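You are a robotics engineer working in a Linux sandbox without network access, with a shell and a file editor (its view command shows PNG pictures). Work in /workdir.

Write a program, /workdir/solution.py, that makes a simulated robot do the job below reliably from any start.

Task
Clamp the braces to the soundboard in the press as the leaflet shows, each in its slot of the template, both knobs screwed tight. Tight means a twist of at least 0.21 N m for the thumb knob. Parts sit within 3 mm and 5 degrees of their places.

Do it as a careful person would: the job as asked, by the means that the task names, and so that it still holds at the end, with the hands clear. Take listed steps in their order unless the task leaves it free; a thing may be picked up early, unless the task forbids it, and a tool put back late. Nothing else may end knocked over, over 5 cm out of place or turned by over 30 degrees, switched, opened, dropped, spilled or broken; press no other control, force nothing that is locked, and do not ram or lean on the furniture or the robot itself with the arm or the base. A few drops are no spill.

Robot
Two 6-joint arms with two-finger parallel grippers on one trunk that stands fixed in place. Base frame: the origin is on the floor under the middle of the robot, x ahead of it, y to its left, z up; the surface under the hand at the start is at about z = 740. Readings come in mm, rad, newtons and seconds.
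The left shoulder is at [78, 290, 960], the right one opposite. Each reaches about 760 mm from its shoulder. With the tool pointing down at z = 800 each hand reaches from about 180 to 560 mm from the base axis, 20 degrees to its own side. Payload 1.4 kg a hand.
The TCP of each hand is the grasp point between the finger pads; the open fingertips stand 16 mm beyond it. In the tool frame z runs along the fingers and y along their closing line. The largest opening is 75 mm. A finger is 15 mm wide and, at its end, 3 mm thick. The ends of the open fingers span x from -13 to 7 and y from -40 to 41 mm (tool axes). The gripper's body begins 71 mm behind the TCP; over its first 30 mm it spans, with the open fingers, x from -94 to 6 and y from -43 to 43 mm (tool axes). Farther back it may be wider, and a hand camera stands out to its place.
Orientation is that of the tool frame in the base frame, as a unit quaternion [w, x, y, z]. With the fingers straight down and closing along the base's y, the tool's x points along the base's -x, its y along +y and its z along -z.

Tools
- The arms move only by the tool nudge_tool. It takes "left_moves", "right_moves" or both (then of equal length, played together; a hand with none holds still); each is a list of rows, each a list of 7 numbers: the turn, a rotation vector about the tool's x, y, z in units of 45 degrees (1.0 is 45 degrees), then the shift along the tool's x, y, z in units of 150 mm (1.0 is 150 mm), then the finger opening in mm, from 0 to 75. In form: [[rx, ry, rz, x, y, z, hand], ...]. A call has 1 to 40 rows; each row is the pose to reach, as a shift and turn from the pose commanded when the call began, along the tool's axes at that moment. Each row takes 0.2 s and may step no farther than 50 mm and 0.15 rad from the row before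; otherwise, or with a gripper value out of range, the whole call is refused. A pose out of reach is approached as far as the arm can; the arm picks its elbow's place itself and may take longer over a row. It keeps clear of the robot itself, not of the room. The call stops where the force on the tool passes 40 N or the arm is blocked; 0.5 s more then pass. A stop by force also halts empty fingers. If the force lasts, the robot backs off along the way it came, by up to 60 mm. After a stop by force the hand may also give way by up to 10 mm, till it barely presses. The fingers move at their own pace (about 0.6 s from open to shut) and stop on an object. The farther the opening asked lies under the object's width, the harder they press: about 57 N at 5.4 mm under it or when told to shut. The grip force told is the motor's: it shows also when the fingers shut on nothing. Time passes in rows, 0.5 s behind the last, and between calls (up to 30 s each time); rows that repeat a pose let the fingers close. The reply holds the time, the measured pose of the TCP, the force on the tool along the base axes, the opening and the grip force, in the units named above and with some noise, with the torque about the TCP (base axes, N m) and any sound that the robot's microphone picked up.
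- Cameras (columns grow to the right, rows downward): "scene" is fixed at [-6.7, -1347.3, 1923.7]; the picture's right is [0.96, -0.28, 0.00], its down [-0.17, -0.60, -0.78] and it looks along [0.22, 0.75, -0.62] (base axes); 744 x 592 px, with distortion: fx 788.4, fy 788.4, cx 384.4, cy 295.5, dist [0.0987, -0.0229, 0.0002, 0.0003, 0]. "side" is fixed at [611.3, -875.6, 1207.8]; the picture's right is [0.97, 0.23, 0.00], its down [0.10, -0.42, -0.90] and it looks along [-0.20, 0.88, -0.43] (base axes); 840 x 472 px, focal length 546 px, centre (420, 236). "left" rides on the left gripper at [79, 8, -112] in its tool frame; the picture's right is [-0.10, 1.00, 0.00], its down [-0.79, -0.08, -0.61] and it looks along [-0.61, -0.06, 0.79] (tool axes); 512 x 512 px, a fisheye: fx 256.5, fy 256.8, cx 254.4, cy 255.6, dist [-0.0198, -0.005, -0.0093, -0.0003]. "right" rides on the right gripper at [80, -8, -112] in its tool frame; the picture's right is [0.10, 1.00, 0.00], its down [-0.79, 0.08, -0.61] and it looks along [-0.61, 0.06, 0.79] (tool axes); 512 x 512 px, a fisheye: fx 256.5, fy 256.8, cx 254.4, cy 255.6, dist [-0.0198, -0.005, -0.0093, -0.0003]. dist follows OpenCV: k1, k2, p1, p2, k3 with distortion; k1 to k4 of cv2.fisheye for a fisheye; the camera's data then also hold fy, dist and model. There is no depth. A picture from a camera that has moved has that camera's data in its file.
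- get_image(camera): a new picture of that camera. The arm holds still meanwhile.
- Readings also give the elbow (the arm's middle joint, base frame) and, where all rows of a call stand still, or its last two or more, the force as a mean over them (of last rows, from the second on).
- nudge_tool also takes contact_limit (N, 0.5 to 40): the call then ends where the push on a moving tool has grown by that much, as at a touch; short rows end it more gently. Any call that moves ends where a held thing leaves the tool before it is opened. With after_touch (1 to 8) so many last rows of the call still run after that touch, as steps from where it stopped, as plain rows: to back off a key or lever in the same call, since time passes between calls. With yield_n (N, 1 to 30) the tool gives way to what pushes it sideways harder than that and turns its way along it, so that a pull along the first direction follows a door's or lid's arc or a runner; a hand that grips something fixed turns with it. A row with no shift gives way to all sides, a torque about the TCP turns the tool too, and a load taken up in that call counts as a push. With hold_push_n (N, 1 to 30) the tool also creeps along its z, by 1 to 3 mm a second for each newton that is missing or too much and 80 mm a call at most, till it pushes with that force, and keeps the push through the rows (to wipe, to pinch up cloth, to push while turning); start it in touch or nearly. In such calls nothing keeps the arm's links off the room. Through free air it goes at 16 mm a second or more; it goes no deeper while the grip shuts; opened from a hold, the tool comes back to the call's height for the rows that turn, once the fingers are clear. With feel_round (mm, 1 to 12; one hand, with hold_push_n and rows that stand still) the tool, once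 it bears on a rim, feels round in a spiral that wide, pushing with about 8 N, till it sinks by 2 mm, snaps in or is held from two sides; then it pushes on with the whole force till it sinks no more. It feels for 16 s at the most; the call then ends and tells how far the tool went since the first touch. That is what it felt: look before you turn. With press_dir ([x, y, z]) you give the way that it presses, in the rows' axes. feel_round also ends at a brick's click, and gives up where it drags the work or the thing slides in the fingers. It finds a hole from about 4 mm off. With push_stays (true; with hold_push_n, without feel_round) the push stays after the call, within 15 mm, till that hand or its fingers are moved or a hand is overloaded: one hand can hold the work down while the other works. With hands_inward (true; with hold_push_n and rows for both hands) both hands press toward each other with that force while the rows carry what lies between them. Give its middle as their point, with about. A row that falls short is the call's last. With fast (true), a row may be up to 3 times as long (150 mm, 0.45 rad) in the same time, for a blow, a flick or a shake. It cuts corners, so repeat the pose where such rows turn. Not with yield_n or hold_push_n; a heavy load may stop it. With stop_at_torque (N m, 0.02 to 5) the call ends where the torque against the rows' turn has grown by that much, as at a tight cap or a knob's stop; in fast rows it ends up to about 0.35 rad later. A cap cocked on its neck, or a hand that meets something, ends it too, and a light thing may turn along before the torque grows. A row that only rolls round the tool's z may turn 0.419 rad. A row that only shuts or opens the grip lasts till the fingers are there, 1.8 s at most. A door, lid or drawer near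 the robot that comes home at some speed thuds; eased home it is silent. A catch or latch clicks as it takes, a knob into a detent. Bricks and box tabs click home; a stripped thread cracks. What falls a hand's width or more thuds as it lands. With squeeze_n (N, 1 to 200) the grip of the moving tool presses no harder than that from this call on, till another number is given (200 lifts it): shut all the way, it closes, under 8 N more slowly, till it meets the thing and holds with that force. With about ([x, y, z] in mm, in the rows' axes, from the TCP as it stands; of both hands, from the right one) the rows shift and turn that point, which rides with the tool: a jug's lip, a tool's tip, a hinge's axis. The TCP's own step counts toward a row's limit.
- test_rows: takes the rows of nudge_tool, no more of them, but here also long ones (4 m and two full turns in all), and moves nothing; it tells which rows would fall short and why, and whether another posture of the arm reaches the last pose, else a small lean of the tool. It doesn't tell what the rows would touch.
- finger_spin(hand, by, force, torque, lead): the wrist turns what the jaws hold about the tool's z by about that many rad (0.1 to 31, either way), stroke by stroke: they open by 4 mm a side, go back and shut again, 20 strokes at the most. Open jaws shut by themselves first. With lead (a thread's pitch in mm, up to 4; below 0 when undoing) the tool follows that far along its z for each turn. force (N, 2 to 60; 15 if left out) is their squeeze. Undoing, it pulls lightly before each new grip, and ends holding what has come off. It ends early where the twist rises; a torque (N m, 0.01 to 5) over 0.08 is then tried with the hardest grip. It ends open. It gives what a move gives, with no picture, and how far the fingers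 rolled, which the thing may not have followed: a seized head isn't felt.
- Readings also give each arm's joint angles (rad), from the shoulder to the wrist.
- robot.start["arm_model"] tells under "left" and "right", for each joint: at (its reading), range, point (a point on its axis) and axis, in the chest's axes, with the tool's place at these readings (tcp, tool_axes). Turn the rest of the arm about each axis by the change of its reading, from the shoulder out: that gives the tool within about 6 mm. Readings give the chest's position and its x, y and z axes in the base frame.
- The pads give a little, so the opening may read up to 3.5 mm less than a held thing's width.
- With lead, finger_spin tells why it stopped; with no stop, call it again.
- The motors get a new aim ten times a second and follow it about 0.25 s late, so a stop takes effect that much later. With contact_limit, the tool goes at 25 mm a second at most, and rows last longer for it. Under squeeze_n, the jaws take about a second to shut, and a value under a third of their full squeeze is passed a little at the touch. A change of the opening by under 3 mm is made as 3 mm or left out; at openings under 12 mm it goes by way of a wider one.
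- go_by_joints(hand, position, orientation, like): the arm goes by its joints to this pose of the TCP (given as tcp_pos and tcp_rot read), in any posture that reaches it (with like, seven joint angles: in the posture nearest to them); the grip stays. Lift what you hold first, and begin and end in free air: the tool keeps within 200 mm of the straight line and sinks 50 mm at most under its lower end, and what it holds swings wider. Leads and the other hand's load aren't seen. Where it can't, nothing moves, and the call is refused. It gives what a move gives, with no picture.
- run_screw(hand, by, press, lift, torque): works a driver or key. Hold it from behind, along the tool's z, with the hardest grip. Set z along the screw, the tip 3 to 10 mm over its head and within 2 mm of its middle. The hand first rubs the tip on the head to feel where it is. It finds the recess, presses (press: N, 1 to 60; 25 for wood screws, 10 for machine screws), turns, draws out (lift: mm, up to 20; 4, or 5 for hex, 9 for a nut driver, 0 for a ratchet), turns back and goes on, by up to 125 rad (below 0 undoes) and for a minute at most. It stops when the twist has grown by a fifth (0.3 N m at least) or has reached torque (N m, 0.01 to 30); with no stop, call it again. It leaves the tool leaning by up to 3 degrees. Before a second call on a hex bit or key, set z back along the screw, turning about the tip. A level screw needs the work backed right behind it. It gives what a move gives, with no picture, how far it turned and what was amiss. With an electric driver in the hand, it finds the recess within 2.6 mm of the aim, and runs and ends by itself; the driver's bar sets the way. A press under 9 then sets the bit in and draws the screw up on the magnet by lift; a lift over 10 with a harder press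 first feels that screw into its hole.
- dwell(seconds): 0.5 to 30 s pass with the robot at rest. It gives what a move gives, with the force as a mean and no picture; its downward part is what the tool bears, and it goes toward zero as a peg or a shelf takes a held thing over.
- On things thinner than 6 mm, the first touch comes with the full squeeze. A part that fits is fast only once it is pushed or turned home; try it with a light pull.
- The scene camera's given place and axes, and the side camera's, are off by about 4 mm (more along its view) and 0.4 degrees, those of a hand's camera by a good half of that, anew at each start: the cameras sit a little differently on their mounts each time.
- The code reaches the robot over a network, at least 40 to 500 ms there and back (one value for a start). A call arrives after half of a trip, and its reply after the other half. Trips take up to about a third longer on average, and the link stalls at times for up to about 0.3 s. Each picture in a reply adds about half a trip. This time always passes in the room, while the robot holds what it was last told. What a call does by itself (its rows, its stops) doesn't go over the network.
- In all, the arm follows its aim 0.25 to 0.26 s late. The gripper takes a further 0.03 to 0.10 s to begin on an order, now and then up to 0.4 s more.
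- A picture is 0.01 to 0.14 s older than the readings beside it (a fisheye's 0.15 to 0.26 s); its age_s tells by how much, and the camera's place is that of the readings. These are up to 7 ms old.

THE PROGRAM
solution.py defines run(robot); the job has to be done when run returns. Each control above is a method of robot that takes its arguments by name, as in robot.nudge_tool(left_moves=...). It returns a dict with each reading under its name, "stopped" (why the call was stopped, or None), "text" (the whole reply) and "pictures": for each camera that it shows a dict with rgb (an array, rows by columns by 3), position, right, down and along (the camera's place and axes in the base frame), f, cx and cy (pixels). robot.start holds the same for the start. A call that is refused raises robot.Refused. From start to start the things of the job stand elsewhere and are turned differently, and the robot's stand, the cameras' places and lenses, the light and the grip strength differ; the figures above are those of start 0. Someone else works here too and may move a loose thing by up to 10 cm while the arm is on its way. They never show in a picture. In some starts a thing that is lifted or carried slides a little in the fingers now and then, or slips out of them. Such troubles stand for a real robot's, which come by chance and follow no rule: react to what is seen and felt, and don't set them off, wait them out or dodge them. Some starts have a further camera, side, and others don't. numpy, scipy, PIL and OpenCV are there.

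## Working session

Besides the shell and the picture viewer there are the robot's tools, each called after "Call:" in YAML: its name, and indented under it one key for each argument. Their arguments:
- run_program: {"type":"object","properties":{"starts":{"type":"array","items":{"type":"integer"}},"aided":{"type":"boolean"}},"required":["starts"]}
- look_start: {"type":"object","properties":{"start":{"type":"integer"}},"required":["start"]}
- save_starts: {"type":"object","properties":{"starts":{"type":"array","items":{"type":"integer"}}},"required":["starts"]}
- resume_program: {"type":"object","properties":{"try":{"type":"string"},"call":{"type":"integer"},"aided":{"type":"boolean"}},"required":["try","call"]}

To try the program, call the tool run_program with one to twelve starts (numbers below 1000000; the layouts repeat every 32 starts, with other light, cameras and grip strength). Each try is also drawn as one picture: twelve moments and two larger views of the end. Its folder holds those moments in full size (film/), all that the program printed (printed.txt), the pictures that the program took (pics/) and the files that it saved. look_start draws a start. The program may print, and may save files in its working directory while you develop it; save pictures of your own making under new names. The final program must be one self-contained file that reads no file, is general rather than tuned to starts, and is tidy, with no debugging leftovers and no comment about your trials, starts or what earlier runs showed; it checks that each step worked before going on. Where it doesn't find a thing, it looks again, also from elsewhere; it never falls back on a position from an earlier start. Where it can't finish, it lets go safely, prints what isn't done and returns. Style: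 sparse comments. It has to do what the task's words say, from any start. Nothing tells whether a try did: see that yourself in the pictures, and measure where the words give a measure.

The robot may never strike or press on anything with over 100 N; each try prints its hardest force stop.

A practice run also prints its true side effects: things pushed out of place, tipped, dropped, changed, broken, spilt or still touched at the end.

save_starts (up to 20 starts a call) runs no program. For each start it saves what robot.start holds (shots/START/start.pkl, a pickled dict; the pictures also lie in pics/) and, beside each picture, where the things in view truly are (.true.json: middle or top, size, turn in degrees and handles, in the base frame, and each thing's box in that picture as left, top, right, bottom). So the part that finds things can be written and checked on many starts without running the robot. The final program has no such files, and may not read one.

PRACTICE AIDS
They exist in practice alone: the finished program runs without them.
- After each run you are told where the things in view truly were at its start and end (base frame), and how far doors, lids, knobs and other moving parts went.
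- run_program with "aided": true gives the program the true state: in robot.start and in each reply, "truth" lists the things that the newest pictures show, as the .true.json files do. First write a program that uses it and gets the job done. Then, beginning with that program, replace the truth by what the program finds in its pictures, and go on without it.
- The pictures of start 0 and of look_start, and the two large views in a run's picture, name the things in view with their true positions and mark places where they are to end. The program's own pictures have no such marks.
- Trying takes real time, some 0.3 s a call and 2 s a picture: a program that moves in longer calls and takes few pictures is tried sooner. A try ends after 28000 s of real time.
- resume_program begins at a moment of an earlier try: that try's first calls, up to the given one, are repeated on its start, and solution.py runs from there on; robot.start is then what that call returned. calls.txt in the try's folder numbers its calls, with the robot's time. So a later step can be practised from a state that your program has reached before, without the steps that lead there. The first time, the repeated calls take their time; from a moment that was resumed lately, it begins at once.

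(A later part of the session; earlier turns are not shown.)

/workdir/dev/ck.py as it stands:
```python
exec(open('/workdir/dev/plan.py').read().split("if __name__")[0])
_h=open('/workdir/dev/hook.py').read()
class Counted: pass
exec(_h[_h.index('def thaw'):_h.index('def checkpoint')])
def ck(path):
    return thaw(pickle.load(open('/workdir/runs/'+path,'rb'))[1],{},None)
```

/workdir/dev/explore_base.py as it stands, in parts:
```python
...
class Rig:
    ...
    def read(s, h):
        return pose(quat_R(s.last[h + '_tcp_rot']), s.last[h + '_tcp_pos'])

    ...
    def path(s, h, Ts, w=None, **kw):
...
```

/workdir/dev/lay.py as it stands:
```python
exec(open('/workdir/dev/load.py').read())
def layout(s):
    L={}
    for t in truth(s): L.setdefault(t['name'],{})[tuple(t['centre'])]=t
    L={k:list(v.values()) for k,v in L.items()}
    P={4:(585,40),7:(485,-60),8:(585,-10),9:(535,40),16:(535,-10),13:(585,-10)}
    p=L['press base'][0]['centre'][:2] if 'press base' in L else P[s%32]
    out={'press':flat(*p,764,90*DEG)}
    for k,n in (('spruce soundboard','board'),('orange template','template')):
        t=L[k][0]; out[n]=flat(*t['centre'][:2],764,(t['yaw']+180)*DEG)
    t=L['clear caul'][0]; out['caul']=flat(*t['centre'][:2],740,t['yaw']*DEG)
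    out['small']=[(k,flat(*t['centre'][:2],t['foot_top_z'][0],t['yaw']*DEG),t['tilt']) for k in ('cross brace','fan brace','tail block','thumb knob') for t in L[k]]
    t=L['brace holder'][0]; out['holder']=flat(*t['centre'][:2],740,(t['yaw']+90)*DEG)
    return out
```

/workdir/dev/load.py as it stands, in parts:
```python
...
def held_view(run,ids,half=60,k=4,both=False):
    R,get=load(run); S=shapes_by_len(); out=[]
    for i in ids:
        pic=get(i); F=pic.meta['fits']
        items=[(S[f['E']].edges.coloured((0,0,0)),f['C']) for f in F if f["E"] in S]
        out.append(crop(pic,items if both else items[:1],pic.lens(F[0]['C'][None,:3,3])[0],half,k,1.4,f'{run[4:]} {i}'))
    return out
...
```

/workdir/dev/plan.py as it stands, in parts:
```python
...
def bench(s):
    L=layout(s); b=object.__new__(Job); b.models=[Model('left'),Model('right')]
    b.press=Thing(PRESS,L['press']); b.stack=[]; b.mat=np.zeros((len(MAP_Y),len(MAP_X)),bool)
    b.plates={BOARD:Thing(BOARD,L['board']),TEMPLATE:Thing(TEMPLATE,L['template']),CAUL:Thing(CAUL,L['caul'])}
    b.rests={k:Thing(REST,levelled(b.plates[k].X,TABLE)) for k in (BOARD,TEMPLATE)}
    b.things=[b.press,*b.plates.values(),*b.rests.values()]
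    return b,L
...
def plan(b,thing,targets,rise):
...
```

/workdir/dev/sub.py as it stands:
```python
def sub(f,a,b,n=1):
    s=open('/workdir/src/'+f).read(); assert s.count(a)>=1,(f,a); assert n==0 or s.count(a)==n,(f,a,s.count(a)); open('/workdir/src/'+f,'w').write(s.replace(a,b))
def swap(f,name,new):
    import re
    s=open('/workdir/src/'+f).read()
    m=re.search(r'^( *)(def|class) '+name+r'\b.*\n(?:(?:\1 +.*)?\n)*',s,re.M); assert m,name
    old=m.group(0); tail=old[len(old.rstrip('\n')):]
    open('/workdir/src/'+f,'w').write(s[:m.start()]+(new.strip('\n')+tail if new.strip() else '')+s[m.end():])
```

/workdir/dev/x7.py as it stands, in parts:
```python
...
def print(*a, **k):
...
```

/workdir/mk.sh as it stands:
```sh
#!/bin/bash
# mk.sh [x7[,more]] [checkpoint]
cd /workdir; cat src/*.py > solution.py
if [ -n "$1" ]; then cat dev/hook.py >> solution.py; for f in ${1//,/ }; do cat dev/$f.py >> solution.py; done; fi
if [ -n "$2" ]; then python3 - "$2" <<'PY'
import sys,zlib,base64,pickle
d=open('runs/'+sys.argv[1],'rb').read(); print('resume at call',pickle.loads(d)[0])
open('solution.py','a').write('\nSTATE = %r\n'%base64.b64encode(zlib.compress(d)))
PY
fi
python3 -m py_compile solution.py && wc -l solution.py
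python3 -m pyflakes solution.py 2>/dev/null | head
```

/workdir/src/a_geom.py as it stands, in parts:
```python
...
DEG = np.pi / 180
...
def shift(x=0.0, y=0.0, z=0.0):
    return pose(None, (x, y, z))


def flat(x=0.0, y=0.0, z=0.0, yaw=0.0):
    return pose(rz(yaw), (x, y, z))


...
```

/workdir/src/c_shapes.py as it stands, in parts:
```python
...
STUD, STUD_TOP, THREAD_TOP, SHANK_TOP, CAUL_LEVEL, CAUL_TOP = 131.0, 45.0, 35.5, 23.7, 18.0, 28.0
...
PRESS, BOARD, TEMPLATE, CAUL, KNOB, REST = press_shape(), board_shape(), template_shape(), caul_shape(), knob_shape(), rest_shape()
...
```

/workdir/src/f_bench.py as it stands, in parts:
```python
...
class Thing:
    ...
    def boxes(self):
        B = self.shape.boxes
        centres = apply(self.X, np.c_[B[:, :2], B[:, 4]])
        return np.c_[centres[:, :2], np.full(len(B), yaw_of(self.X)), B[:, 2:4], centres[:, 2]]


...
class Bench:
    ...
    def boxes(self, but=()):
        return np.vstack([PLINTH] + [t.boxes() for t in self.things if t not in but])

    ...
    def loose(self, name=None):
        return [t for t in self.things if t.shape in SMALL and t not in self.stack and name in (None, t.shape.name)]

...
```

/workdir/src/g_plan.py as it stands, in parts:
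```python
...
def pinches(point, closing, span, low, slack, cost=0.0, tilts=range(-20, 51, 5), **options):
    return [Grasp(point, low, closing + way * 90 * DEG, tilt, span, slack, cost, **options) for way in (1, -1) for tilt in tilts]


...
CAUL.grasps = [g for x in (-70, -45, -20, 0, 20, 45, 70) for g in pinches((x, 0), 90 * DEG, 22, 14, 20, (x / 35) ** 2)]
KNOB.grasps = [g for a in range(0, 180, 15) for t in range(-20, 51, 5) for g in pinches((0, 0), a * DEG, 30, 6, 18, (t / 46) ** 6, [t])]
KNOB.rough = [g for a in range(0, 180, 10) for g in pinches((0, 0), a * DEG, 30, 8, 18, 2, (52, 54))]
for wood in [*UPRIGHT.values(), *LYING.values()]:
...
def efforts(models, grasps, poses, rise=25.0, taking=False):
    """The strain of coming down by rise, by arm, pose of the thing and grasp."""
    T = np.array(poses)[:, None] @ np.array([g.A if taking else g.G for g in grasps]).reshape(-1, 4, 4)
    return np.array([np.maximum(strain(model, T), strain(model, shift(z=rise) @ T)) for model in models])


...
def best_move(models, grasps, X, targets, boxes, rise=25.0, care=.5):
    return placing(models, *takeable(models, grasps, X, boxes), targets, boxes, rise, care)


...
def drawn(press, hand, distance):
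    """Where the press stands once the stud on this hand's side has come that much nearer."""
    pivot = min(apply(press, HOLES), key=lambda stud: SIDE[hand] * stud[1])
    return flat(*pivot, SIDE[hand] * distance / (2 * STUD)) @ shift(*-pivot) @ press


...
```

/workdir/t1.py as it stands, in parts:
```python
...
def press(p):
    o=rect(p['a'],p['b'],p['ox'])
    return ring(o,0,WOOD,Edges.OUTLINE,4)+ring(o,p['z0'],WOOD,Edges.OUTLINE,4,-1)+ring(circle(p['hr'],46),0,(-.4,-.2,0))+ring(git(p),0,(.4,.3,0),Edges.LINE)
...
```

```bash
cd /workdir; cat runs/060_start360/log.txt | cut -c1-200 | grep -v "mend\|keys" | tail -n +52 | head -70; cat dev/st.py; cat dev/tknob.py
```

```text
[2048s c940 p73] press [568.74  -6.62] 90.3 [0.88] []
[2052s c943 p74] scan [524. 230.] ['knob17@733,190 0.70']
[2052s c943 p74] again knob [  0.    -0.     3.04 722.36 194.73 738.62] []
[2065s c948 p75] scan [313. -52.] []
[2076s c952 p76] scan [573. 214.] ['knob17@737,195 0.66']
[2112s c967 p78] took @731,192 lean 0 knob left tilt 50 [ 0.    0.   11.12] span 30 width 28.0 calls 15
[2189s c999 p82]    rub True [2.1 0.3 6.8]: [3.7 0.2 4.5]
[2224s c1006 p82]    rub False [3.7 0.2 4.5]: [-3.8 -4.5  9.5] [-4.  5. 13.] [-9.9  0.  20.8] [ 4.2  0.4 14.1] [-8.7 -3.  19.6] [ 3.9  5.2 13. ] [-3.5  0.9 15.5]
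[2302s c1040 p87]    rub True [3.1 2.2 5.5]: [2.6 0.1 4.7]
[2335s c1047 p87]    rub False [2.6 0.1 4.7]: [-5.5 -4.3 15.1] [-0.9  4.6 11.8] [-8.4  0.1 20.1] [ 2.9  0.2 16.9] [-9.7 -5.2 28.9] [ 1.4  3.5 30.4] [-5.  -1.2 39.7]
[2406s c1077 p92]    rub False [-4.  -1.8  5.6]: [ 2.3 -0.5  4.8] [-8.9 -1.8 10.4] [ 5.3 -1.2  9.8] [-10.7  -1.6  14. ]
[2460s c1098 p95]    rub False [-2.4  0.5 11.5]: [4.  0.5 5.6] [-8.   0.1 11. ] [7.4 1.4 6.2] [-10.7  -0.1   9.4]
[2500s c1112 p97]    rub False [-3.  -1.4 14.3]: [ 4.  -2.6  8.7] [-7.2 -3.  12.6] [ 6.6 -1.5  7.6] [-10.   -2.8  10.6]
[2544s c1128 p99]    rub True [-0.5  2.6  7.2]: [0.9 2.4 6.1] [-7.8  1.   6.6] [7.  2.3 1.2]
[2553s c1130 p99]    rub True [7.  2.3 1.2]: [ 2.2 -1.4  0.8] [2.7 2.1 0.4]
[2574s c1145 p103] ## Trouble: the knob is not at its place
[2580s c1150 p104] press [570.96 -11.61] 90.1 [0.84] []
[2580s c1150 p104] again knob [   0.      0.      2.36  569.52 -137.62  799.5 ] []
[2592s c1154 p105] scan [312. -52.] []
[2595s c1156 p106] ## Trouble: the knob is not where it was
[2602s c1161 p107] press [570.11  -9.4 ] 89.9 [0.94] []
[2602s c1161 p107] again knob [   0.      0.      2.36  569.52 -137.62  799.5 ] []
[2606s c1164 p108] scan [315. -50.] []
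[2609s c1166 p109] ## Trouble: the knob is not where it was
[2616s c1171 p110] press [570.47  -9.57] 90.0 [0.94] []
[2616s c1171 p110] again knob [   0.      0.      2.36  569.52 -137.62  799.5 ] []
[2620s c1174 p111] scan [314. -50.] []
[2623s c1176 p112] ## Trouble: the knob is not where it was
[2630s c1181 p113] press [570.6   -9.23] 90.0 [0.95] []
[2630s c1181 p113] again knob [   0.      0.      2.36  569.52 -137.62  799.5 ] []
[2634s c1184 p114] scan [313. -52.] []
[2637s c1186 p115] ## Trouble: the knob is not where it was
[2644s c1189 p115] ## left: ['putting on the right knob'] real 1397
exec(open('/workdir/dev/ck.py').read())
_l=open('/workdir/dev/load.py').read(); exec(_l[_l.index('def load'):])
import re,ast
def cases(runs):
    out=[]
    for d in sorted(sum([glob.glob(f'/workdir/runs/{r}_start*') for r in runs],[])):
        run=d.split('/')[-1]; R=pickle.load(open(d+'/rec.pkl','rb')); L=open(d+'/log.txt').read().split('\n'); done=0; seen=[]
        for k,l in enumerate(L):
            done+='] done ' in l
            m=re.search(r"c(\d+) p(\d+)\] STRAY '(.*)' (\[.*?\]) (\[.*\]) TRUTH",l)
            if m:
                p=int(m[2]); name=m[3]; point=np.array(ast.literal_eval(m[4]))
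                def tr(i): return [t for t in R['pics'][i]['truth'] or [] if t['name']==name]
                T={tuple(np.round(t['centre'])):t for i in range(p-2,min(p+2,len(R['pics']))) for t in tr(i) if not (abs(t['centre'][2]-774)<1 and t['tilt']<3)}
                out.append(dict(run=run,p=p,name=name,point=point,found=ast.literal_eval(m[5]),truth=list(T.values()),done=done,call=int(m[1])))
    return out
def targets(runs):
    seen=set(); out=[]; cache={}
    for c in cases(runs):
        R=cache.setdefault(c['run'],None) or pickle.load(open(f"/workdir/runs/{c['run']}/rec.pkl",'rb')); cache[c['run']]=R
        for t in R['pics'][c['p']]['truth'] or []:
            P=np.array(t['centre']); key=(c['run'],tuple(np.round(P/6)))
            if t['name']==c['name'] and not (t['tilt']<2 and abs(P[2]-748)<1) and not (abs(P[2]-774)<1 and t['tilt']%180<3) and key not in seen and np.linalg.norm(P[:2]-c['point'][:2])<175:
                seen.add(key); out.append(dict(c,P=P,tilt=t['tilt'],hit=any(np.linalg.norm(np.array(f[1])-P)<14 for f in c['found'])))
    return out
import re,glob,numpy as np
rows=[]
for d in sorted(glob.glob('/workdir/runs/05[2-9]_start*')+glob.glob('/workdir/runs/06*_start*')):
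    try: L=open(d+'/log.txt').read().split('\n')
    except: continue
    for k,l in enumerate(L):
        m=re.search(r'c(\d+) p(\d+)\] took @(\d+),(-?\d+) lean \d+ knob (\w+) tilt (\S+) .*width (\S+)',l)
        if not m or 'put [' in L[k+1]: continue
        n=next((j for j in range(k+1,len(L)) if 'proud' in L[j] or '##' in L[j]),k)
        seg=L[k+1:n]; keys=[np.array(re.search(r'keys \[(.*?)\]',s)[1].split(),float) for s in seg if 'keys' in s]
        if not keys: print(d[-12:],L[n][:120]); continue
        last=keys[-1].reshape(2,3).mean(0); sh=re.search(r'shares \[(.*?),',[s for s in seg if 'keys' in s][0])[1]
        rubs=[s for s in seg if 'rub' in s]
        rows.append((float(m[6]),d[-12:],m[5][0],float(m[7]),sh,len(keys),rubs[0].count('[')-2 if rubs else 0,last.round(1),L[n].split('] ')[1][:22]))
for r in sorted(rows,key=lambda r:r[0]):
    if r[0]>=40 or r[5]>2 or np.hypot(*r[7][:2])>2.5 or r[6]>1: print(*r)
import collections; print(collections.Counter(r[0] for r in rows))
```

```bash
cd /workdir; cat dev/ck.py; cat dev/load.py; python dev/tknob.py | tail -60
```

```text
exec(open('/workdir/dev/plan.py').read().split("if __name__")[0])
_h=open('/workdir/dev/hook.py').read()
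class Counted: pass
exec(_h[_h.index('def thaw'):_h.index('def checkpoint')])
def ck(path):
    return thaw(pickle.load(open('/workdir/runs/'+path,'rb'))[1],{},None)
exec(open('/workdir/dev/e.py').read().replace('__file__','"/workdir/dev/e.py"'))
def load(run):
    R=pickle.load(open(f'/workdir/runs/{run}/rec.pkl','rb'))
    files=[f for f in sorted(glob.glob(f'/workdir/runs/{run}/pics/*.png'),key=lambda f:int(os.path.basename(f).split('_')[0])) if not os.path.basename(f).startswith('000') and ('left' in f or 'right' in f)]
    def get(i):
        m=R['pics'][i]
        f=files[i-len(R['pics'])]
        pic=Picture(dict(rgb=cv2.imread(f)[...,::-1],f=m['f'][0],fy=m['f'][1],cx=m['c'][0],cy=m['c'][1],dist=m['k']),m.get('gains',1.0))
        pic.T,pic.cov,pic.q,pic.hand,pic.meta=m['T'],m['cov'],m['q'],m['hand'],m
        return pic.without(pic.shadow(finger_lumps(m['width'])+BODY,inv(m['mount']),2))
    return R,get
def truth(start):
    out={}
    for f in glob.glob(f'/workdir/shots/{start%32}/pics/*.true.json'):
        d=json.load(open(f))
        for t in (d['things'] if isinstance(d,dict) and 'things' in d else d):
            out[json.dumps({k:v for k,v in t.items() if 'box' not in k},sort_keys=True)]=t
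    return list(out.values())
def crop(pic,items,uv,half=40,k=3,gain=1.5,label='',mask=False):
    im=draw(pic,items,k,gain,mask); im=np.pad(im,((half*k,half*k),(half*k,half*k),(0,0)))
    x,y=(np.clip(511-np.round(uv),0,511)*k).astype(int); im=im[y:y+2*half*k,x:x+2*half*k].copy()
    cv2.putText(im,label,(2,12),0,.42,(255,255,0),1)
    return im
def shapes_by_len():
    return {len(s.edges.P):s for s in [PRESS,BOARD,TEMPLATE,CAUL,KNOB,*LYING.values(),*UPRIGHT.values()]}
def shown(get,i,k=2,only=None,gain=1.4):
    pic=get(i); S=shapes_by_len()
    return draw(pic,[(S[f['E']].edges.coloured((0,0,0)),f['C']) for f in pic.meta['fits'] if f['E'] in S and (only is None or S[f['E']] in only)],k,gain,label=str(i))
def calls(R,a,b,X=None):
    for c in R['calls']:
        if a<=c[7]<=b:
            T=c[8] if X is None else inv(X)@c[8]
            print(c[7],f'{c[1]:.1f}',apply(T,[2,0,14]).round(1),f'w{c[4]:.1f}','F',np.array(c[5]),'M',np.array(c[6]),'lag',((c[3]-c[2])/DEG).round(1))
def held_view(run,ids,half=60,k=4,both=False):
    R,get=load(run); S=shapes_by_len(); out=[]
    for i in ids:
        pic=get(i); F=pic.meta['fits']
        items=[(S[f['E']].edges.coloured((0,0,0)),f['C']) for f in F if f["E"] in S]
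        out.append(crop(pic,items if both else items[:1],pic.lens(F[0]['C'][None,:3,3])[0],half,k,1.4,f'{run[4:]} {i}'))
    return out
def over_view(run,ids,half=70,k=3):
    R,get=load(run); S=shapes_by_len(); out=[]
    for i in ids:
        pic=get(i); F=pic.meta['fits']; H=[f for f in F if f['E'] in S and S[f['E']] in SMALL]
        items=[(S[H[0]['E']].edges.coloured((0,0,0)),H[0]['C'])] if H else []
        items+=[(TEMPLATE.edges,f['C']) for f in F if f['E'] not in S and f['E']>200]
        out.append(crop(pic,items,pic.lens((H or F)[0]['C'][None,:3,3])[0],half,k,1.4,f'{run[4:]} {i}'))
    return out
20.0 056_start312 r 29.7 0.9 2 2 [-0.8 -0.2  0.8] proud knob 0.8 [0.98, 
20.0 057_start326 l 27.9 0.79 2 2 [0.5 1.1 1.1] proud knob 0.3 [0.91, 
20.0 057_start329 l 27.8 0.86 4 4 [ 0.2 -0.4  0.7] proud knob 0.1 [0.95, 
20.0 057_start336 l 27.8 0.83 2 4 [-1.   0.5  1.1] proud knob 0.1 [0.93, 
25.0 052_start275 l 27.8 0.8 2 4 [-0.1 -0.9  0.5] proud knob 0.5 [0.89, 
25.0 056_start301 r 28.8 0.82 4 4 [-1.2 -0.2  0.7] proud knob 0.3 [0.98, 
25.0 056_start312 l 28.1 0.94 2 4 [ 0.3  0.1 -0. ] proud knob -0.1 [0.9, 
25.0 058_start364 l 29.4 0.91 2 2 [-1.2  0.3  0.3] proud knob 0.8 [0.87, 
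25.0 059_start356 l 28.8 0.86 2 2 [ 1.2 -0.3  0.3] proud knob 0.9 [0.96, 
30.0 056_start313 l 29.8 0.93 2 4 [-0.7 -1.4  0.6] proud knob 0.2 [0.85, 
30.0 057_start320 l 29.9 0.89 2 2 [-1.1 -0.2 -0.6] proud knob 0.3 [0.97, 
30.0 057_start323 l 28.8 0.92 2 3 [-0.2  1.   0.6] proud knob 0.5 [0.88, 
30.0 058_start345 l 28.6 0.71 2 4 [-0.1 -2.5  0.6] proud knob 0.1 [0.89, 
30.0 059_start353 r 30.0 0.91 2 2 [ 0.2 -0.1 -0.9] proud knob -0.1 [0.91,
35.0 056_start305 l 28.0 0.93 2 2 [ 0.6 -0.2  0.2] proud knob 0.8 [0.82, 
35.0 058_start349 l 27.8 0.37 2 4 [1.4 0.4 3.2] proud knob 0.1 [0.95, 
40.0 052_start271 l 29.4 0.89 2 1 [-0.1  0.2 -0. ] proud knob 0.6 [0.98, 
40.0 052_start277 l 30.1 0.95 2 1 [-0.2  0.2 -0.2] proud knob 0.4 [0.96, 
40.0 052_start283 l 30.0 0.96 2 1 [ 0.7 -0.2  0.3] proud knob 0.4 [0.97, 
40.0 056_start293 r 29.7 0.92 2 1 [-0.9  0.2  0.1] proud knob 0.7 [0.99, 
40.0 056_start299 r 27.8 0.96 2 2 [-0.4 -0.2 -0. ] proud knob -0.0 [0.86,
40.0 057_start326 l 29.5 0.91 2 1 [-0.4 -0.5 -0.2] proud knob 0.6 [0.87, 
40.0 057_start329 l 27.8 0.87 2 1 [-0.3 -0.  -0.3] proud knob 0.1 [0.93, 
40.0 057_start335 l 28.1 0.81 2 1 [-0.1 -0.3  0. ] proud knob 0.5 [0.97, 
40.0 058_start341 l 29.7 0.9 2 2 [-0.1 -0.  -0.4] proud knob 0.0 [0.96, 
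40.0 058_start347 l 30.0 0.85 2 1 [ 0.4 -0.   0.1] proud knob 0.4 [0.95, 
40.0 059_start357 r 29.5 0.96 2 2 [ 0.1  0.5 -0. ] proud knob 0.2 [0.99, 
40.0 059_start363 r 29.6 0.98 2 2 [-0.5 -0.6  0.1] proud knob 0.1 [0.94, 
40.0 059_start372 l 29.6 0.9 2 1 [ 1.7 -0.4  0.2] proud knob 0.0 [0.95, 
45.0 052_start278 l 29.4 0.64 2 2 [-0.8 -0.7 -0. ] proud knob 0.4 [0.97, 
45.0 052_start287 l 30.0 0.68 2 2 [-1.9  0.6 -0.9] proud knob 0.3 [0.95, 
45.0 057_start308 l 29.9 0.58 2 1 [-0.9  0.2 -0.3] proud knob 0.4 [0.93, 
45.0 057_start334 l 29.3 0.69 2 2 [-0.6 -0.1 -0.5] proud knob -0.0 [0.95,
45.0 058_start342 l 29.5 0.51 2 1 [-1.6 -0.5 -0.5] proud knob 0.4 [0.97, 
45.0 058_start351 l 30.1 0.56 4 4 [-2.2  0.8  0.4] proud knob -0.2 [0.93,
50.0 052_start272 l 29.4 0.66 2 2 [-0.9  0.4 -0.5] proud knob 0.3 [0.96, 
50.0 052_start282 r 29.6 0.58 2 1 [ 0.4  0.4 -0.1] proud knob 0.6 [0.99, 
50.0 052_start284 l 29.4 0.5 2 1 [-0.9 -0.4 -0.5] proud knob 0.2 [0.96, 
50.0 056_start289 l 29.2 0.62 2 2 [-0.6 -0.5 -0.4] proud knob 0.1 [0.95, 
50.0 056_start292 l 29.7 0.69 2 2 [ 0.6  0.2 -0.2] proud knob 0.3 [0.86, 
50.0 056_start300 l 27.8 0.36 4 4 [ 1.2 -0.3  1.2] proud knob 0.2 [0.95, 
50.0 056_start306 l 29.7 0.66 2 2 [ 1.  -0.7  0. ] proud knob 0.1 [0.73, 
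50.0 057_start296 l 27.9 0.53 2 2 [-1.3  0.5 -1.2] proud knob 0.3 [0.92, 
50.0 057_start327 l 29.2 0.7 2 1 [-0.4  0.4 -0.3] proud knob 0.0 [0.9, 1
50.0 057_start336 l 27.8 0.68 2 2 [ 0.   0.6 -0.5] proud knob 0.1 [0.95, 
50.0 058_start346 r 29.8 0.54 2 2 [-0.3  0.5 -0.4] proud knob 0.7 [0.98, 
50.0 058_start348 l 29.8 0.61 2 1 [-1.2 -0.1 -0.5] proud knob 0.6 [0.97, 
50.0 058_start350 l 29.9 0.46 2 2 [-0.5  0.4 -0.2] proud knob 0.2 [0.79, 
50.0 058_start364 l 29.0 0.3 2 1 [-0.2  0.9  0.3] proud knob 0.2 [0.95, 
50.0 059_start356 l 29.9 0.69 2 2 [ 0.5  0.2 -0.3] proud knob 0.1 [0.84, 
50.0 059_start360 l 28.0 0.58 2 4 [ 4.9 -1.6  1.4] ## Trouble: the knob i
50.0 059_start368 l 27.7 0.68 2 1 [ 0.2  0.5 -0.2] proud knob 0.1 [0.88, 
50.0 059_start370 l 30.0 0.61 4 4 [ 0.3 -0.7  0.2] proud knob -0.1 [0.95,
50.0 059_start378 r 30.0 0.44 2 2 [-0.7  0.3 -0.7] proud knob 0.7 [0.99, 
50.0 060_start360 l 29.7 0.46 12 4 [ 0.2 -0.3 13.3] ## Trouble: the knob d
50.0 060_start360 l 28.7 0.32 3 3 [-0.7 -0.5 14.5] ## Trouble: the knob d
50.0 060_start360 l 28.0 0.72 3 3 [2.  0.1 9.4] ## Trouble: the knob d
50.0 060_start360 l 29.0 0.62 12 4 [-1.2 -1.4 18.7] ## Trouble: the knob d
50.0 060_start360 l 28.0 0.66 14 1 [ 2.6 -0.2  1. ] ## Trouble: the knob i
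Counter({50.0: 24, 20.0: 22, 25.0: 20, 40.0: 13, 30.0: 13, 15.0: 8, 35.0: 7, 0.0: 6, 45.0: 6})
```

```bash
cd /workdir; cat > dev/t400.py <<'E'
exec(open('/workdir/dev/st.py').read())
out=held_view('060_start360',[8,9,11,13,15,34,35,45,46,56],half=50,k=3)
im=np.vstack([np.hstack(out[:5]),np.hstack(out[5:])])
cv2.imwrite('/workdir/pics/t400.png',im[...,::-1])
E
python dev/t400.py; grep -n "def draw" -A14 dev/e.py
```

```text
13:def draw(pic,items,k=2,gain=1.4,mask=False,label=''):
14-    im=pic.img*gain
15-    if mask: im=im*(.6+.4*pic.free[...,None])+(1-pic.free[...,None])*[0,0,50]
16-    im=cv2.resize(np.clip(im,0,255).astype(np.uint8),None,fx=k,fy=k,interpolation=cv2.INTER_CUBIC)
17-    for E,C in items:
18-        idx,uv,n,J=locate(pic,E,C)
19-        if not len(idx): continue
20-        off,st=find_edges(pic,uv,n,E.w[idx],E.kind[idx]==2,2)
21-        for p,o,f in zip(uv,off,st>3):
22-            cv2.circle(im,tuple(int(round(v*4)) for v in (p+.5)*k-.5),3,(0,255,0) if f and abs(o)<.8 else (255,0,255),-1,cv2.LINE_AA,2)
23-    im=im[::-1,::-1].copy()
24-    if label: cv2.putText(im,label,(5,18),0,.55,(255,255,0),2)
25-    return im
```

View /workdir/pics/t400.png

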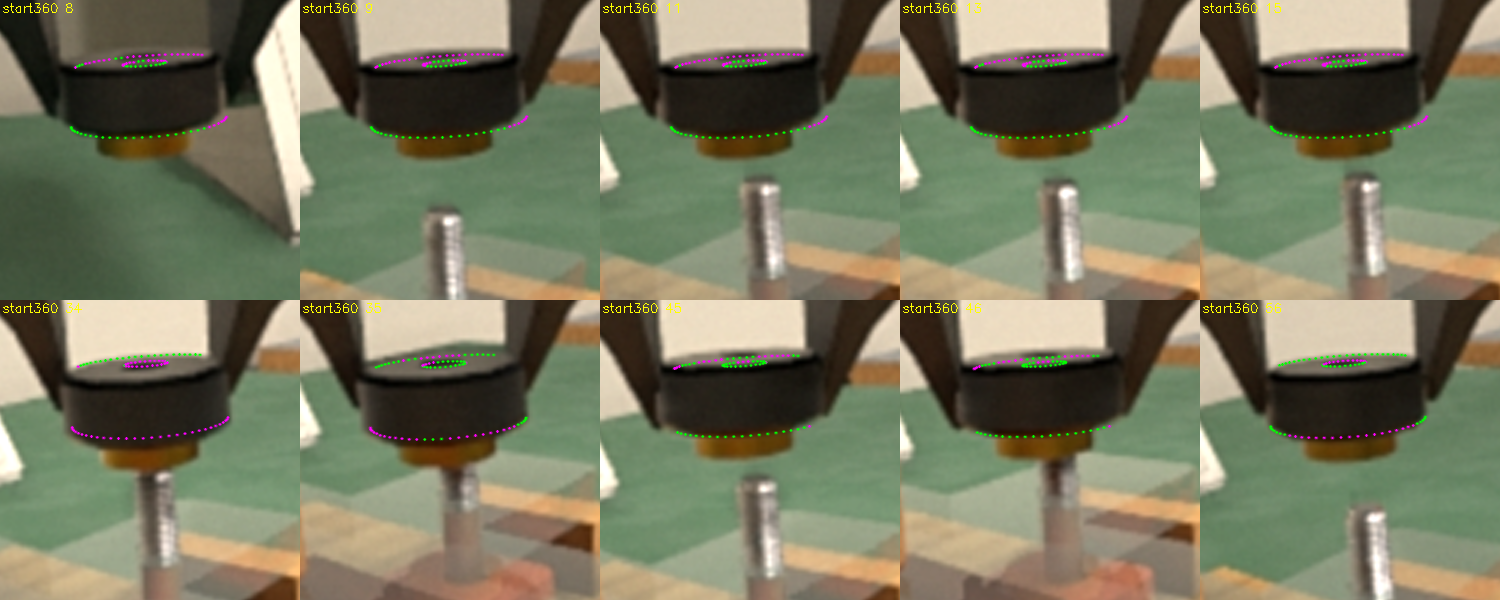

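```bash
cd /workdir; cat dev/plan.py | head -70
```

```text
exec(open('/workdir/dev/lay.py').read())
import sys
def bench(s):
    L=layout(s); b=object.__new__(Job); b.models=[Model('left'),Model('right')]
    b.press=Thing(PRESS,L['press']); b.stack=[]; b.mat=np.zeros((len(MAP_Y),len(MAP_X)),bool)
    b.plates={BOARD:Thing(BOARD,L['board']),TEMPLATE:Thing(TEMPLATE,L['template']),CAUL:Thing(CAUL,L['caul'])}
    b.rests={k:Thing(REST,levelled(b.plates[k].X,TABLE)) for k in (BOARD,TEMPLATE)}
    b.things=[b.press,*b.plates.values(),*b.rests.values()]
    return b,L
def tell(m):
    if not m: return 'NONE'
    g=m.grasp; p=apply(g.G,[2,0,14])
    return f'{m.cost:.1f}{m.hand[0].upper()}({p[0]:.0f},{p[1]:.0f})t{g.tilt}'
def plan(b,thing,targets,rise):
    out=[]
    for stops in range(4):
        boxes=b.boxes([thing])
        move=direct=best_move(b.models,thing.shape.grasps,thing.X,targets,boxes,rise,1.0)
        if not direct or direct.cost>3+2*stops:
            spots=b.spots(thing)
            detour=spots and best_detour(b.models,thing.shape,thing.X,spots,targets,boxes,rise)
            if detour and (not direct or detour.cost+1+2*stops<direct.cost): move=detour
        out.append(tell(move))
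        if not move: break
        thing.X=move.to
        if move is direct: break
    return '>'.join(out)
if __name__=='__main__':
  for s in [int(a) for a in sys.argv[1:]] or range(32):
    b,L=bench(s); row=[]
    for shape,z in ((BOARD,0),(TEMPLATE,2),(CAUL,18)):
        T=[b.press.X@shift(z=z)]+[b.press.X@shift(z=z)@HALF_TURN]*(shape is CAUL)
        row.append(plan(b,b.plates[shape],T,STUD_TOP+8-z)); b.plates[shape].X=T[0]
    print(s,int(b.press.X[0,3]),' | '.join(row))
```

```bash
cd /workdir; cat dev/lay.py; python - <<'E'
exec(open('dev/sub.py').read())
sub('g_plan.py',"KNOB.grasps = [g for a in range(0, 180, 15) for t in range(-20, 51, 5) for g in pinches((0, 0), a * DEG, 30, 6, 18, (t / 46) ** 6, [t])]\nKNOB.rough = [g for a in range(0, 180, 10) for g in pinches((0, 0), a * DEG, 30, 8, 18, 2, (52, 54))]",
"KNOB.grasps = [g for a in range(0, 180, 15) for g in pinches((0, 0), a * DEG, 30, 6, 18, 0, range(-20, 41, 5))]\nKNOB.rough = [g for a in range(0, 180, 10) for low, cost, tilts in ((6, 0, (45, 50)), (8, 2, (52, 54))) for g in pinches((0, 0), a * DEG, 30, low, 18, cost, tilts)]")
E
./mk.sh; cat > dev/t401.py <<'E'
exec(open('/workdir/dev/plan.py').read().split("if __name__")[0])
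for s in range(32):
    b,L=bench(s)
    def handy(press):
        strains = efforts(b.models, CAUL.grasps, [press @ shift(z=CAUL_LEVEL)], 35)
        return (strains + [g.cost for g in CAUL.grasps]).min() < 3.3
    x0=b.press.X[0,3]; row=[]
    for hand in ('left','right'):
        P=b.press.X
        if not handy(P):
            d=next((d for d in range(20, 60, 5) if handy(drawn(P, hand, d - 8))), 60); P=drawn(P,hand,d-4)
        for x in (STUD,-STUD):
            T=[P @ flat(x, 0, THREAD_TOP, yaw) for yaw in np.arange(0, 360, 15) * DEG]
            c=efforts(b.models,KNOB.grasps,T,20)+[g.cost for g in KNOB.grasps]
            m,t,g=np.unravel_index(c.argmin(),c.shape)
            row.append(f'{T[0][0,3]:.0f},{T[0][1,3]:.0f} {"LR"[m]} t{KNOB.grasps[g].tilt} {c.min():.1f}')
    if x0>500: print(s,int(x0),' | '.join(row))
E
python dev/t401.py
```

```text
exec(open('/workdir/dev/load.py').read())
def layout(s):
    L={}
    for t in truth(s): L.setdefault(t['name'],{})[tuple(t['centre'])]=t
    L={k:list(v.values()) for k,v in L.items()}
    P={4:(585,40),7:(485,-60),8:(585,-10),9:(535,40),16:(535,-10),13:(585,-10)}
    p=L['press base'][0]['centre'][:2] if 'press base' in L else P[s%32]
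    out={'press':flat(*p,764,90*DEG)}
    for k,n in (('spruce soundboard','board'),('orange template','template')):
        t=L[k][0]; out[n]=flat(*t['centre'][:2],764,(t['yaw']+180)*DEG)
    t=L['clear caul'][0]; out['caul']=flat(*t['centre'][:2],740,t['yaw']*DEG)
    out['small']=[(k,flat(*t['centre'][:2],t['foot_top_z'][0],t['yaw']*DEG),t['tilt']) for k in ('cross brace','fan brace','tail block','thumb knob') for t in L[k]]
    t=L['brace holder'][0]; out['holder']=flat(*t['centre'][:2],740,(t['yaw']+90)*DEG)
    return out
2125 solution.py
1 585 559,120 L t25 0.8 | 585,-141 R t30 0.9 | 585,121 L t30 1.0 | 559,-140 R t25 0.7
3 535 535,21 L t30 0.9 | 535,-241 R t20 0.5 | 535,21 L t30 0.9 | 535,-241 R t20 0.5
4 585 564,170 L t25 0.7 | 585,-91 R t35 1.1 | 585,171 L t30 0.9 | 549,-89 R t25 0.8
5 535 535,171 L t20 0.5 | 535,-91 R t25 0.7 | 535,171 L t20 0.5 | 535,-91 R t25 0.7
6 535 535,171 L t20 0.5 | 535,-91 R t25 0.7 | 535,171 L t20 0.5 | 535,-91 R t25 0.7
8 585 559,120 L t25 0.8 | 585,-141 R t30 0.9 | 585,121 L t30 1.0 | 559,-140 R t25 0.7
9 535 535,171 L t20 0.5 | 535,-91 R t25 0.7 | 535,171 L t20 0.5 | 535,-91 R t25 0.7
11 635 579,165 L t30 0.9 | 635,-91 R t40 1.7 | 635,171 L t35 1.4 | 579,-85 R t30 1.1
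13 585 559,120 L t25 0.8 | 585,-141 R t30 0.9 | 585,121 L t30 1.0 | 559,-140 R t25 0.7
14 535 535,171 L t20 0.5 | 535,-91 R t25 0.7 | 535,171 L t20 0.5 | 535,-91 R t25 0.7
16 535 535,121 L t25 0.6 | 535,-141 R t20 0.6 | 535,121 L t25 0.6 | 535,-141 R t20 0.6
17 585 559,120 L t25 0.8 | 585,-141 R t30 0.9 | 585,121 L t30 1.0 | 559,-140 R t25 0.7
18 585 564,170 L t25 0.7 | 585,-91 R t35 1.1 | 585,171 L t30 0.9 | 549,-89 R t25 0.8
19 535 535,71 L t25 0.8 | 535,-191 R t20 0.5 | 535,71 L t25 0.8 | 535,-191 R t20 0.5
22 535 535,171 L t20 0.5 | 535,-91 R t25 0.7 | 535,171 L t20 0.5 | 535,-91 R t25 0.7
24 535 535,71 L t25 0.8 | 535,-191 R t20 0.5 | 535,71 L t25 0.8 | 535,-191 R t20 0.5
25 535 535,21 L t30 0.9 | 535,-241 R t20 0.5 | 535,21 L t30 0.9 | 535,-241 R t20 0.5
29 535 535,221 L t20 0.5 | 535,-41 R t30 0.9 | 535,221 L t20 0.5 | 535,-41 R t30 0.9
30 535 535,121 L t25 0.6 | 535,-141 R t20 0.6 | 535,121 L t25 0.6 | 535,-141 R t20 0.6
31 535 535,221 L t20 0.5 | 535,-41 R t30 0.9 | 535,221 L t20 0.5 | 535,-41 R t30 0.9
```

```bash
cd /workdir; cat > dev/t402.py <<'E'
exec(open('/workdir/dev/ck.py').read())
import time
seen=set()
for d in sorted(glob.glob('/workdir/runs/05[6-9]_start*')):
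    run=d.split('/')[-1]; lay=int(run[9:])%32
    if lay in seen or not os.path.exists(d+'/ck_12.pkl'): continue
    seen.add(lay)
    b=ck(run+'/ck_12.pkl'); b.__class__=Job; row=[]; t0=time.time()
    for x in (STUD,-STUD):
        T=[b.press.X @ flat(x, 0, THREAD_TOP, yaw) for yaw in np.arange(0, 360, 15) * DEG]
        def cost(thing):
            move = best_move(b.models, KNOB.grasps, thing.X, T, b.boxes([thing]), 20, 1.0)
            return (move.cost if move else 20)
        K=b.loose('knob')
        if not K: row.append('none'); continue
        k=min(K,key=cost); p=k.X[:2,3].round()
        row.append(f'{p} '+plan(b,k,T,20)); b.stack.append(k)
    print(lay,run,' | '.join(row),f'{time.time()-t0:.0f}s',flush=True)
E
timeout 560 python dev/t402.py
```

```text
1 056_start289 [370. 452.] 0.9L(0,0)t30 | [550. 409.] 1.2L(0,0)t25>0.8R(0,0)t25 3s
4 056_start292 [408. 514.] 0.7L(0,0)t25 | [536. 462.] 1.5L(0,0)t20>1.1R(0,0)t35 3s
5 056_start293 [321. 378.] 0.6L(0,0)t20 | [346. 261.] 1.6R(0,0)t40 1s
11 056_start299 [390. 313.] 0.9L(0,0)t30 | [417. 468.] 2.0L(0,0)t25>1.7R(0,0)t40 3s
12 056_start300 [505. 406.] 0.7L(0,0)t25 | [566. 188.] 0.7L(0,0)t25>0.3R(0,0)t0 3s
13 056_start301 [536. 377.] 1.1L(0,0)t30 | [656. 396.] 1.6L(0,0)t40>0.8R(0,0)t25 2s
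17 056_start305 [524. 484.] 1.1L(0,0)t35 | [690. 464.] 2.0L(0,0)t50>0.7R(0,0)t25 2s
18 056_start306 [384. 434.] 0.7L(0,0)t25 | [510. 513.] 1.5L(0,0)t20>1.2R(0,0)t35 3s
24 056_start312 [350. 389.] 0.8L(0,0)t25 | [605. 427.] 1.0L(0,0)t30>0.5R(0,0)t20 3s
25 056_start313 [ 279. -117.] 0.9L(0,0)t30 | [569. 352.] 0.8L(0,0)t20>0.5R(0,0)t20 3s
8 057_start296 [400. 448.] 0.9L(0,0)t30 | [710. 186.] 3.1L(0,0)t45>0.8R(0,0)t25 1s
20 057_start308 [278. 302.] 0.4L(0,0)t15 | [585. 233.] 1.8L(0,0)t40 0s
0 057_start320 [514. 583.] 0.6L(0,0)t25 | [596. 435.] 1.0L(0,0)t30 0s
2 057_start322 [461. 551.] 0.4L(0,0)t0 | [572. 403.] 1.2L(0,0)t35 1s
3 057_start323 [317. 228.] 1.0L(0,0)t30 | [356. 366.] 0.6L(0,0)t0>0.5R(0,0)t20 3s
6 057_start326 [376. 252.] 0.5L(0,0)t20 | [575. 408.] 1.7L(0,0)t40 1s
7 057_start327 [422. 343.] 0.5L(0,0)t20 | [431. 477.] 0.4L(0,0)t0>0.3R(0,0)t0 4s
9 057_start329 [283. 243.] 0.5L(0,0)t20 | [508. 492.] 1.6L(0,0)t40 1s
10 057_start330 [437. 627.] 0.5L(0,0)t20 | [538. 576.] 1.0L(0,0)t30 0s
14 057_start334 [548. 443.] 0.6L(0,0)t20 | [615. 513.] 1.8L(0,0)t40 0s
15 057_start335 [391. 452.] 0.3L(0,0)t0 | [500. 408.] 1.6L(0,0)t40 1s
16 057_start336 [374. 487.] 0.6L(0,0)t20 | [535. 444.] 1.0L(0,0)t20>0.6R(0,0)t20 3s
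19 058_start339 [356. 143.] 0.8L(0,0)t25 | [408. 412.] 0.7L(0,0)t0>0.6R(0,0)t20 3s
21 058_start341 [448. 453.] 0.4L(0,0)t15 | [551. 228.] 1.7L(0,0)t40 1s
22 058_start342 [382. 523.] 0.5L(0,0)t20 | [696. 286.] 2.2L(0,0)t40 0s
23 058_start343 [344. 473.] 0.3L(0,0)t0 | [450. 475.] 1.4L(0,0)t35 1s
26 058_start346 [408. 321.] 0.7L(0,0)t25 | [420. 260.] 0.3L(0,0)t0>0.2R(0,0)t0 4s
27 058_start347 [453. 481.] 0.4L(0,0)t15 | [527. 437.] 1.4L(0,0)t40 1s
28 058_start348 [303. 386.] 0.5L(0,0)t15 | [480. 420.] 0.5L(0,0)t5>0.4R(0,0)t15 3s
29 058_start349 [378. 473.] 0.5L(0,0)t15 | [409. 587.] 1.2L(0,0)t35 1s
30 058_start350 [460. 509.] 0.7L(0,0)t25 | [618. 187.] 1.2L(0,0)t35>0.5R(0,0)t20 3s
31 058_start351 [452. 562.] 0.6L(0,0)t20 | [682. 301.] 1.8L(0,0)t40 0s
```

```bash
cd /workdir; cat > dev/unused.py <<'E'
import ast,collections,re
src=open('/workdir/solution.py').read(); tree=ast.parse(src)
loads=collections.Counter(); attrs=collections.Counter()
for n in ast.walk(tree):
    if isinstance(n,ast.Name) and isinstance(n.ctx,ast.Load): loads[n.id]+=1
    if isinstance(n,ast.Attribute) and isinstance(n.ctx,ast.Load): attrs[n.attr]+=1
for n in ast.walk(tree):
    if isinstance(n,(ast.FunctionDef,ast.ClassDef)) and not loads[n.name] and not attrs[n.name] and not n.name.startswith('__'): print('def',n.name)
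    if isinstance(n,ast.Name) and isinstance(n.ctx,ast.Store) and not loads[n.id] and not attrs[n.id] and n.id!='_': print('name',n.id,n.lineno)
    if isinstance(n,ast.Attribute) and isinstance(n.ctx,ast.Store) and not attrs[n.attr]: print('attr',n.attr,n.lineno)
    if isinstance(n,ast.FunctionDef):
        used={m.id for m in ast.walk(n) if isinstance(m,ast.Name) and isinstance(m.ctx,ast.Load)}
        for a in n.args.args:
            if a.arg not in used and a.arg!='self': print('arg',n.name,a.arg)
        for m in ast.walk(n):
            if isinstance(m,ast.Name) and isinstance(m.ctx,ast.Store) and m.id not in used and m.id!='_': print('local',n.name,m.id)
# defaults never overridden
calls=collections.defaultdict(list)
for n in ast.walk(tree):
    if isinstance(n,ast.Call):
        name=n.func.id if isinstance(n.func,ast.Name) else n.func.attr if isinstance(n.func,ast.Attribute) else None
        calls[name].append(n)
def check(f,name,skip):
    args=[a.arg for a in f.args.args][skip:]
    for k,a in enumerate(args):
        if k>=len(args)-len(f.args.defaults):
            given=[len(c.args)>k or any(w.arg in (a,None) for w in c.keywords) or any(isinstance(x,ast.Starred) for x in c.args) for c in calls[name]]
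            if not any(given): print('never given',name,a)
            elif all(given): print('always given',name,a)
for n in tree.body:
    if isinstance(n,ast.FunctionDef): check(n,n.name,0)
    if isinstance(n,ast.ClassDef):
        for f in n.body:
            if isinstance(f,ast.FunctionDef): check(f,n.name if f.name=='__init__' else f.name,1)
print('longest',max(map(len,src.split('\n'))), 'over 140:',sum(len(l)>140 for l in src.split('\n')),'over 120:',sum(len(l)>120 for l in src.split('\n')))
E
./mk.sh; python dev/unused.py; grep -n "#" solution.py | cut -c1-200
```

```text
2125 solution.py
def tilt_of
arg orange green
attr strength 394
always given pose R
never given circle y
never given prism step
never given Fit reach
always given follow pace
always given settle within
never given guesses cell
never given travel pace
always given view far
always given view tilt
always given oversee lean
always given oversee cover
longest 170 over 140: 25 over 120: 107
19:# Geometry
140:# Arm kinematics
197:# Pictures and edges
397:# The gripper
400:FINGER = np.array([[16, -3, 2.6], [6, -12, 4.5], [-12, -29, 8], [-36, -52, 18], [-45, -92, 22], [-71, -92, 25]])  # z, back edge, thickness
446:# The things
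490:TIGHT = .33  # N m beyond the wrist's friction, well over the .21 that is asked
491:FOOT = (1.0, 1.5)  # inset and height of the chamfer round a brace's foot
562:# The arms
826:# Finding things
902:# Redness and blueness of the things, as logarithms against the mat's colour.
969:    turns = (0, 9, -9, 18, -18) if shape is UPRIGHT['tail block'] else (0,)  # a stubby patch tells little of its direction
1013:# The bench
1221:# Grasps
1269:        if (height - low) * c - width / 2 * s > 2.4:  # the upper finger gets past the top
1303:    hides_press = board_grasp.span < 35 and board_grasp.G[0, 2] > .2  # by the waist, with the camera low over the wide end
1428:# Taking and putting
1464:        for extra in (0, 1, 2.5, 4) * (arm.stretched() or grasp.sink > 0):  # far out, only the shoulder sets the height well
1494:        if thing.shape is CAUL:  # its handle lies flat between the pads
1497:        if small:  # too little of it shows to tell its distance
1558:        if cover and len(locate(pic, edges, inv(pic.T) @ base.X)[0]) < 12:  # hidden by what the hand holds
1627:        nearer = {BOARD: min(1.1, (arm.held.grasp.tilt / 40) ** 2), TEMPLATE: .4, CAUL: 0}[arm.held.shape]  # a bright plate seems so much nearer
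1637:            if holes[:, 2].min() < -2.5 and holes[:, 2].max() > -1.7:  # one hole is on: swing about it
1707:                askew = z < 5 if knob else not down  # it does not sit in the fingers as it seems to
1709:            if knob and self.offsets(arm, seat, thing.shape.ends)[:, 2].mean() < 4:  # the thread holds it
1759:# The job
1762:MEETING = shift(400, 0, TABLE + 120)  # where one hand passes a brace to the other
1958:        self.scan(self.glance(self.plates[CAUL].origin[:3, 3]))  # the caul may have hidden one
2110:            except Exception as trouble:  # whatever went wrong, the hand has to be freed
```

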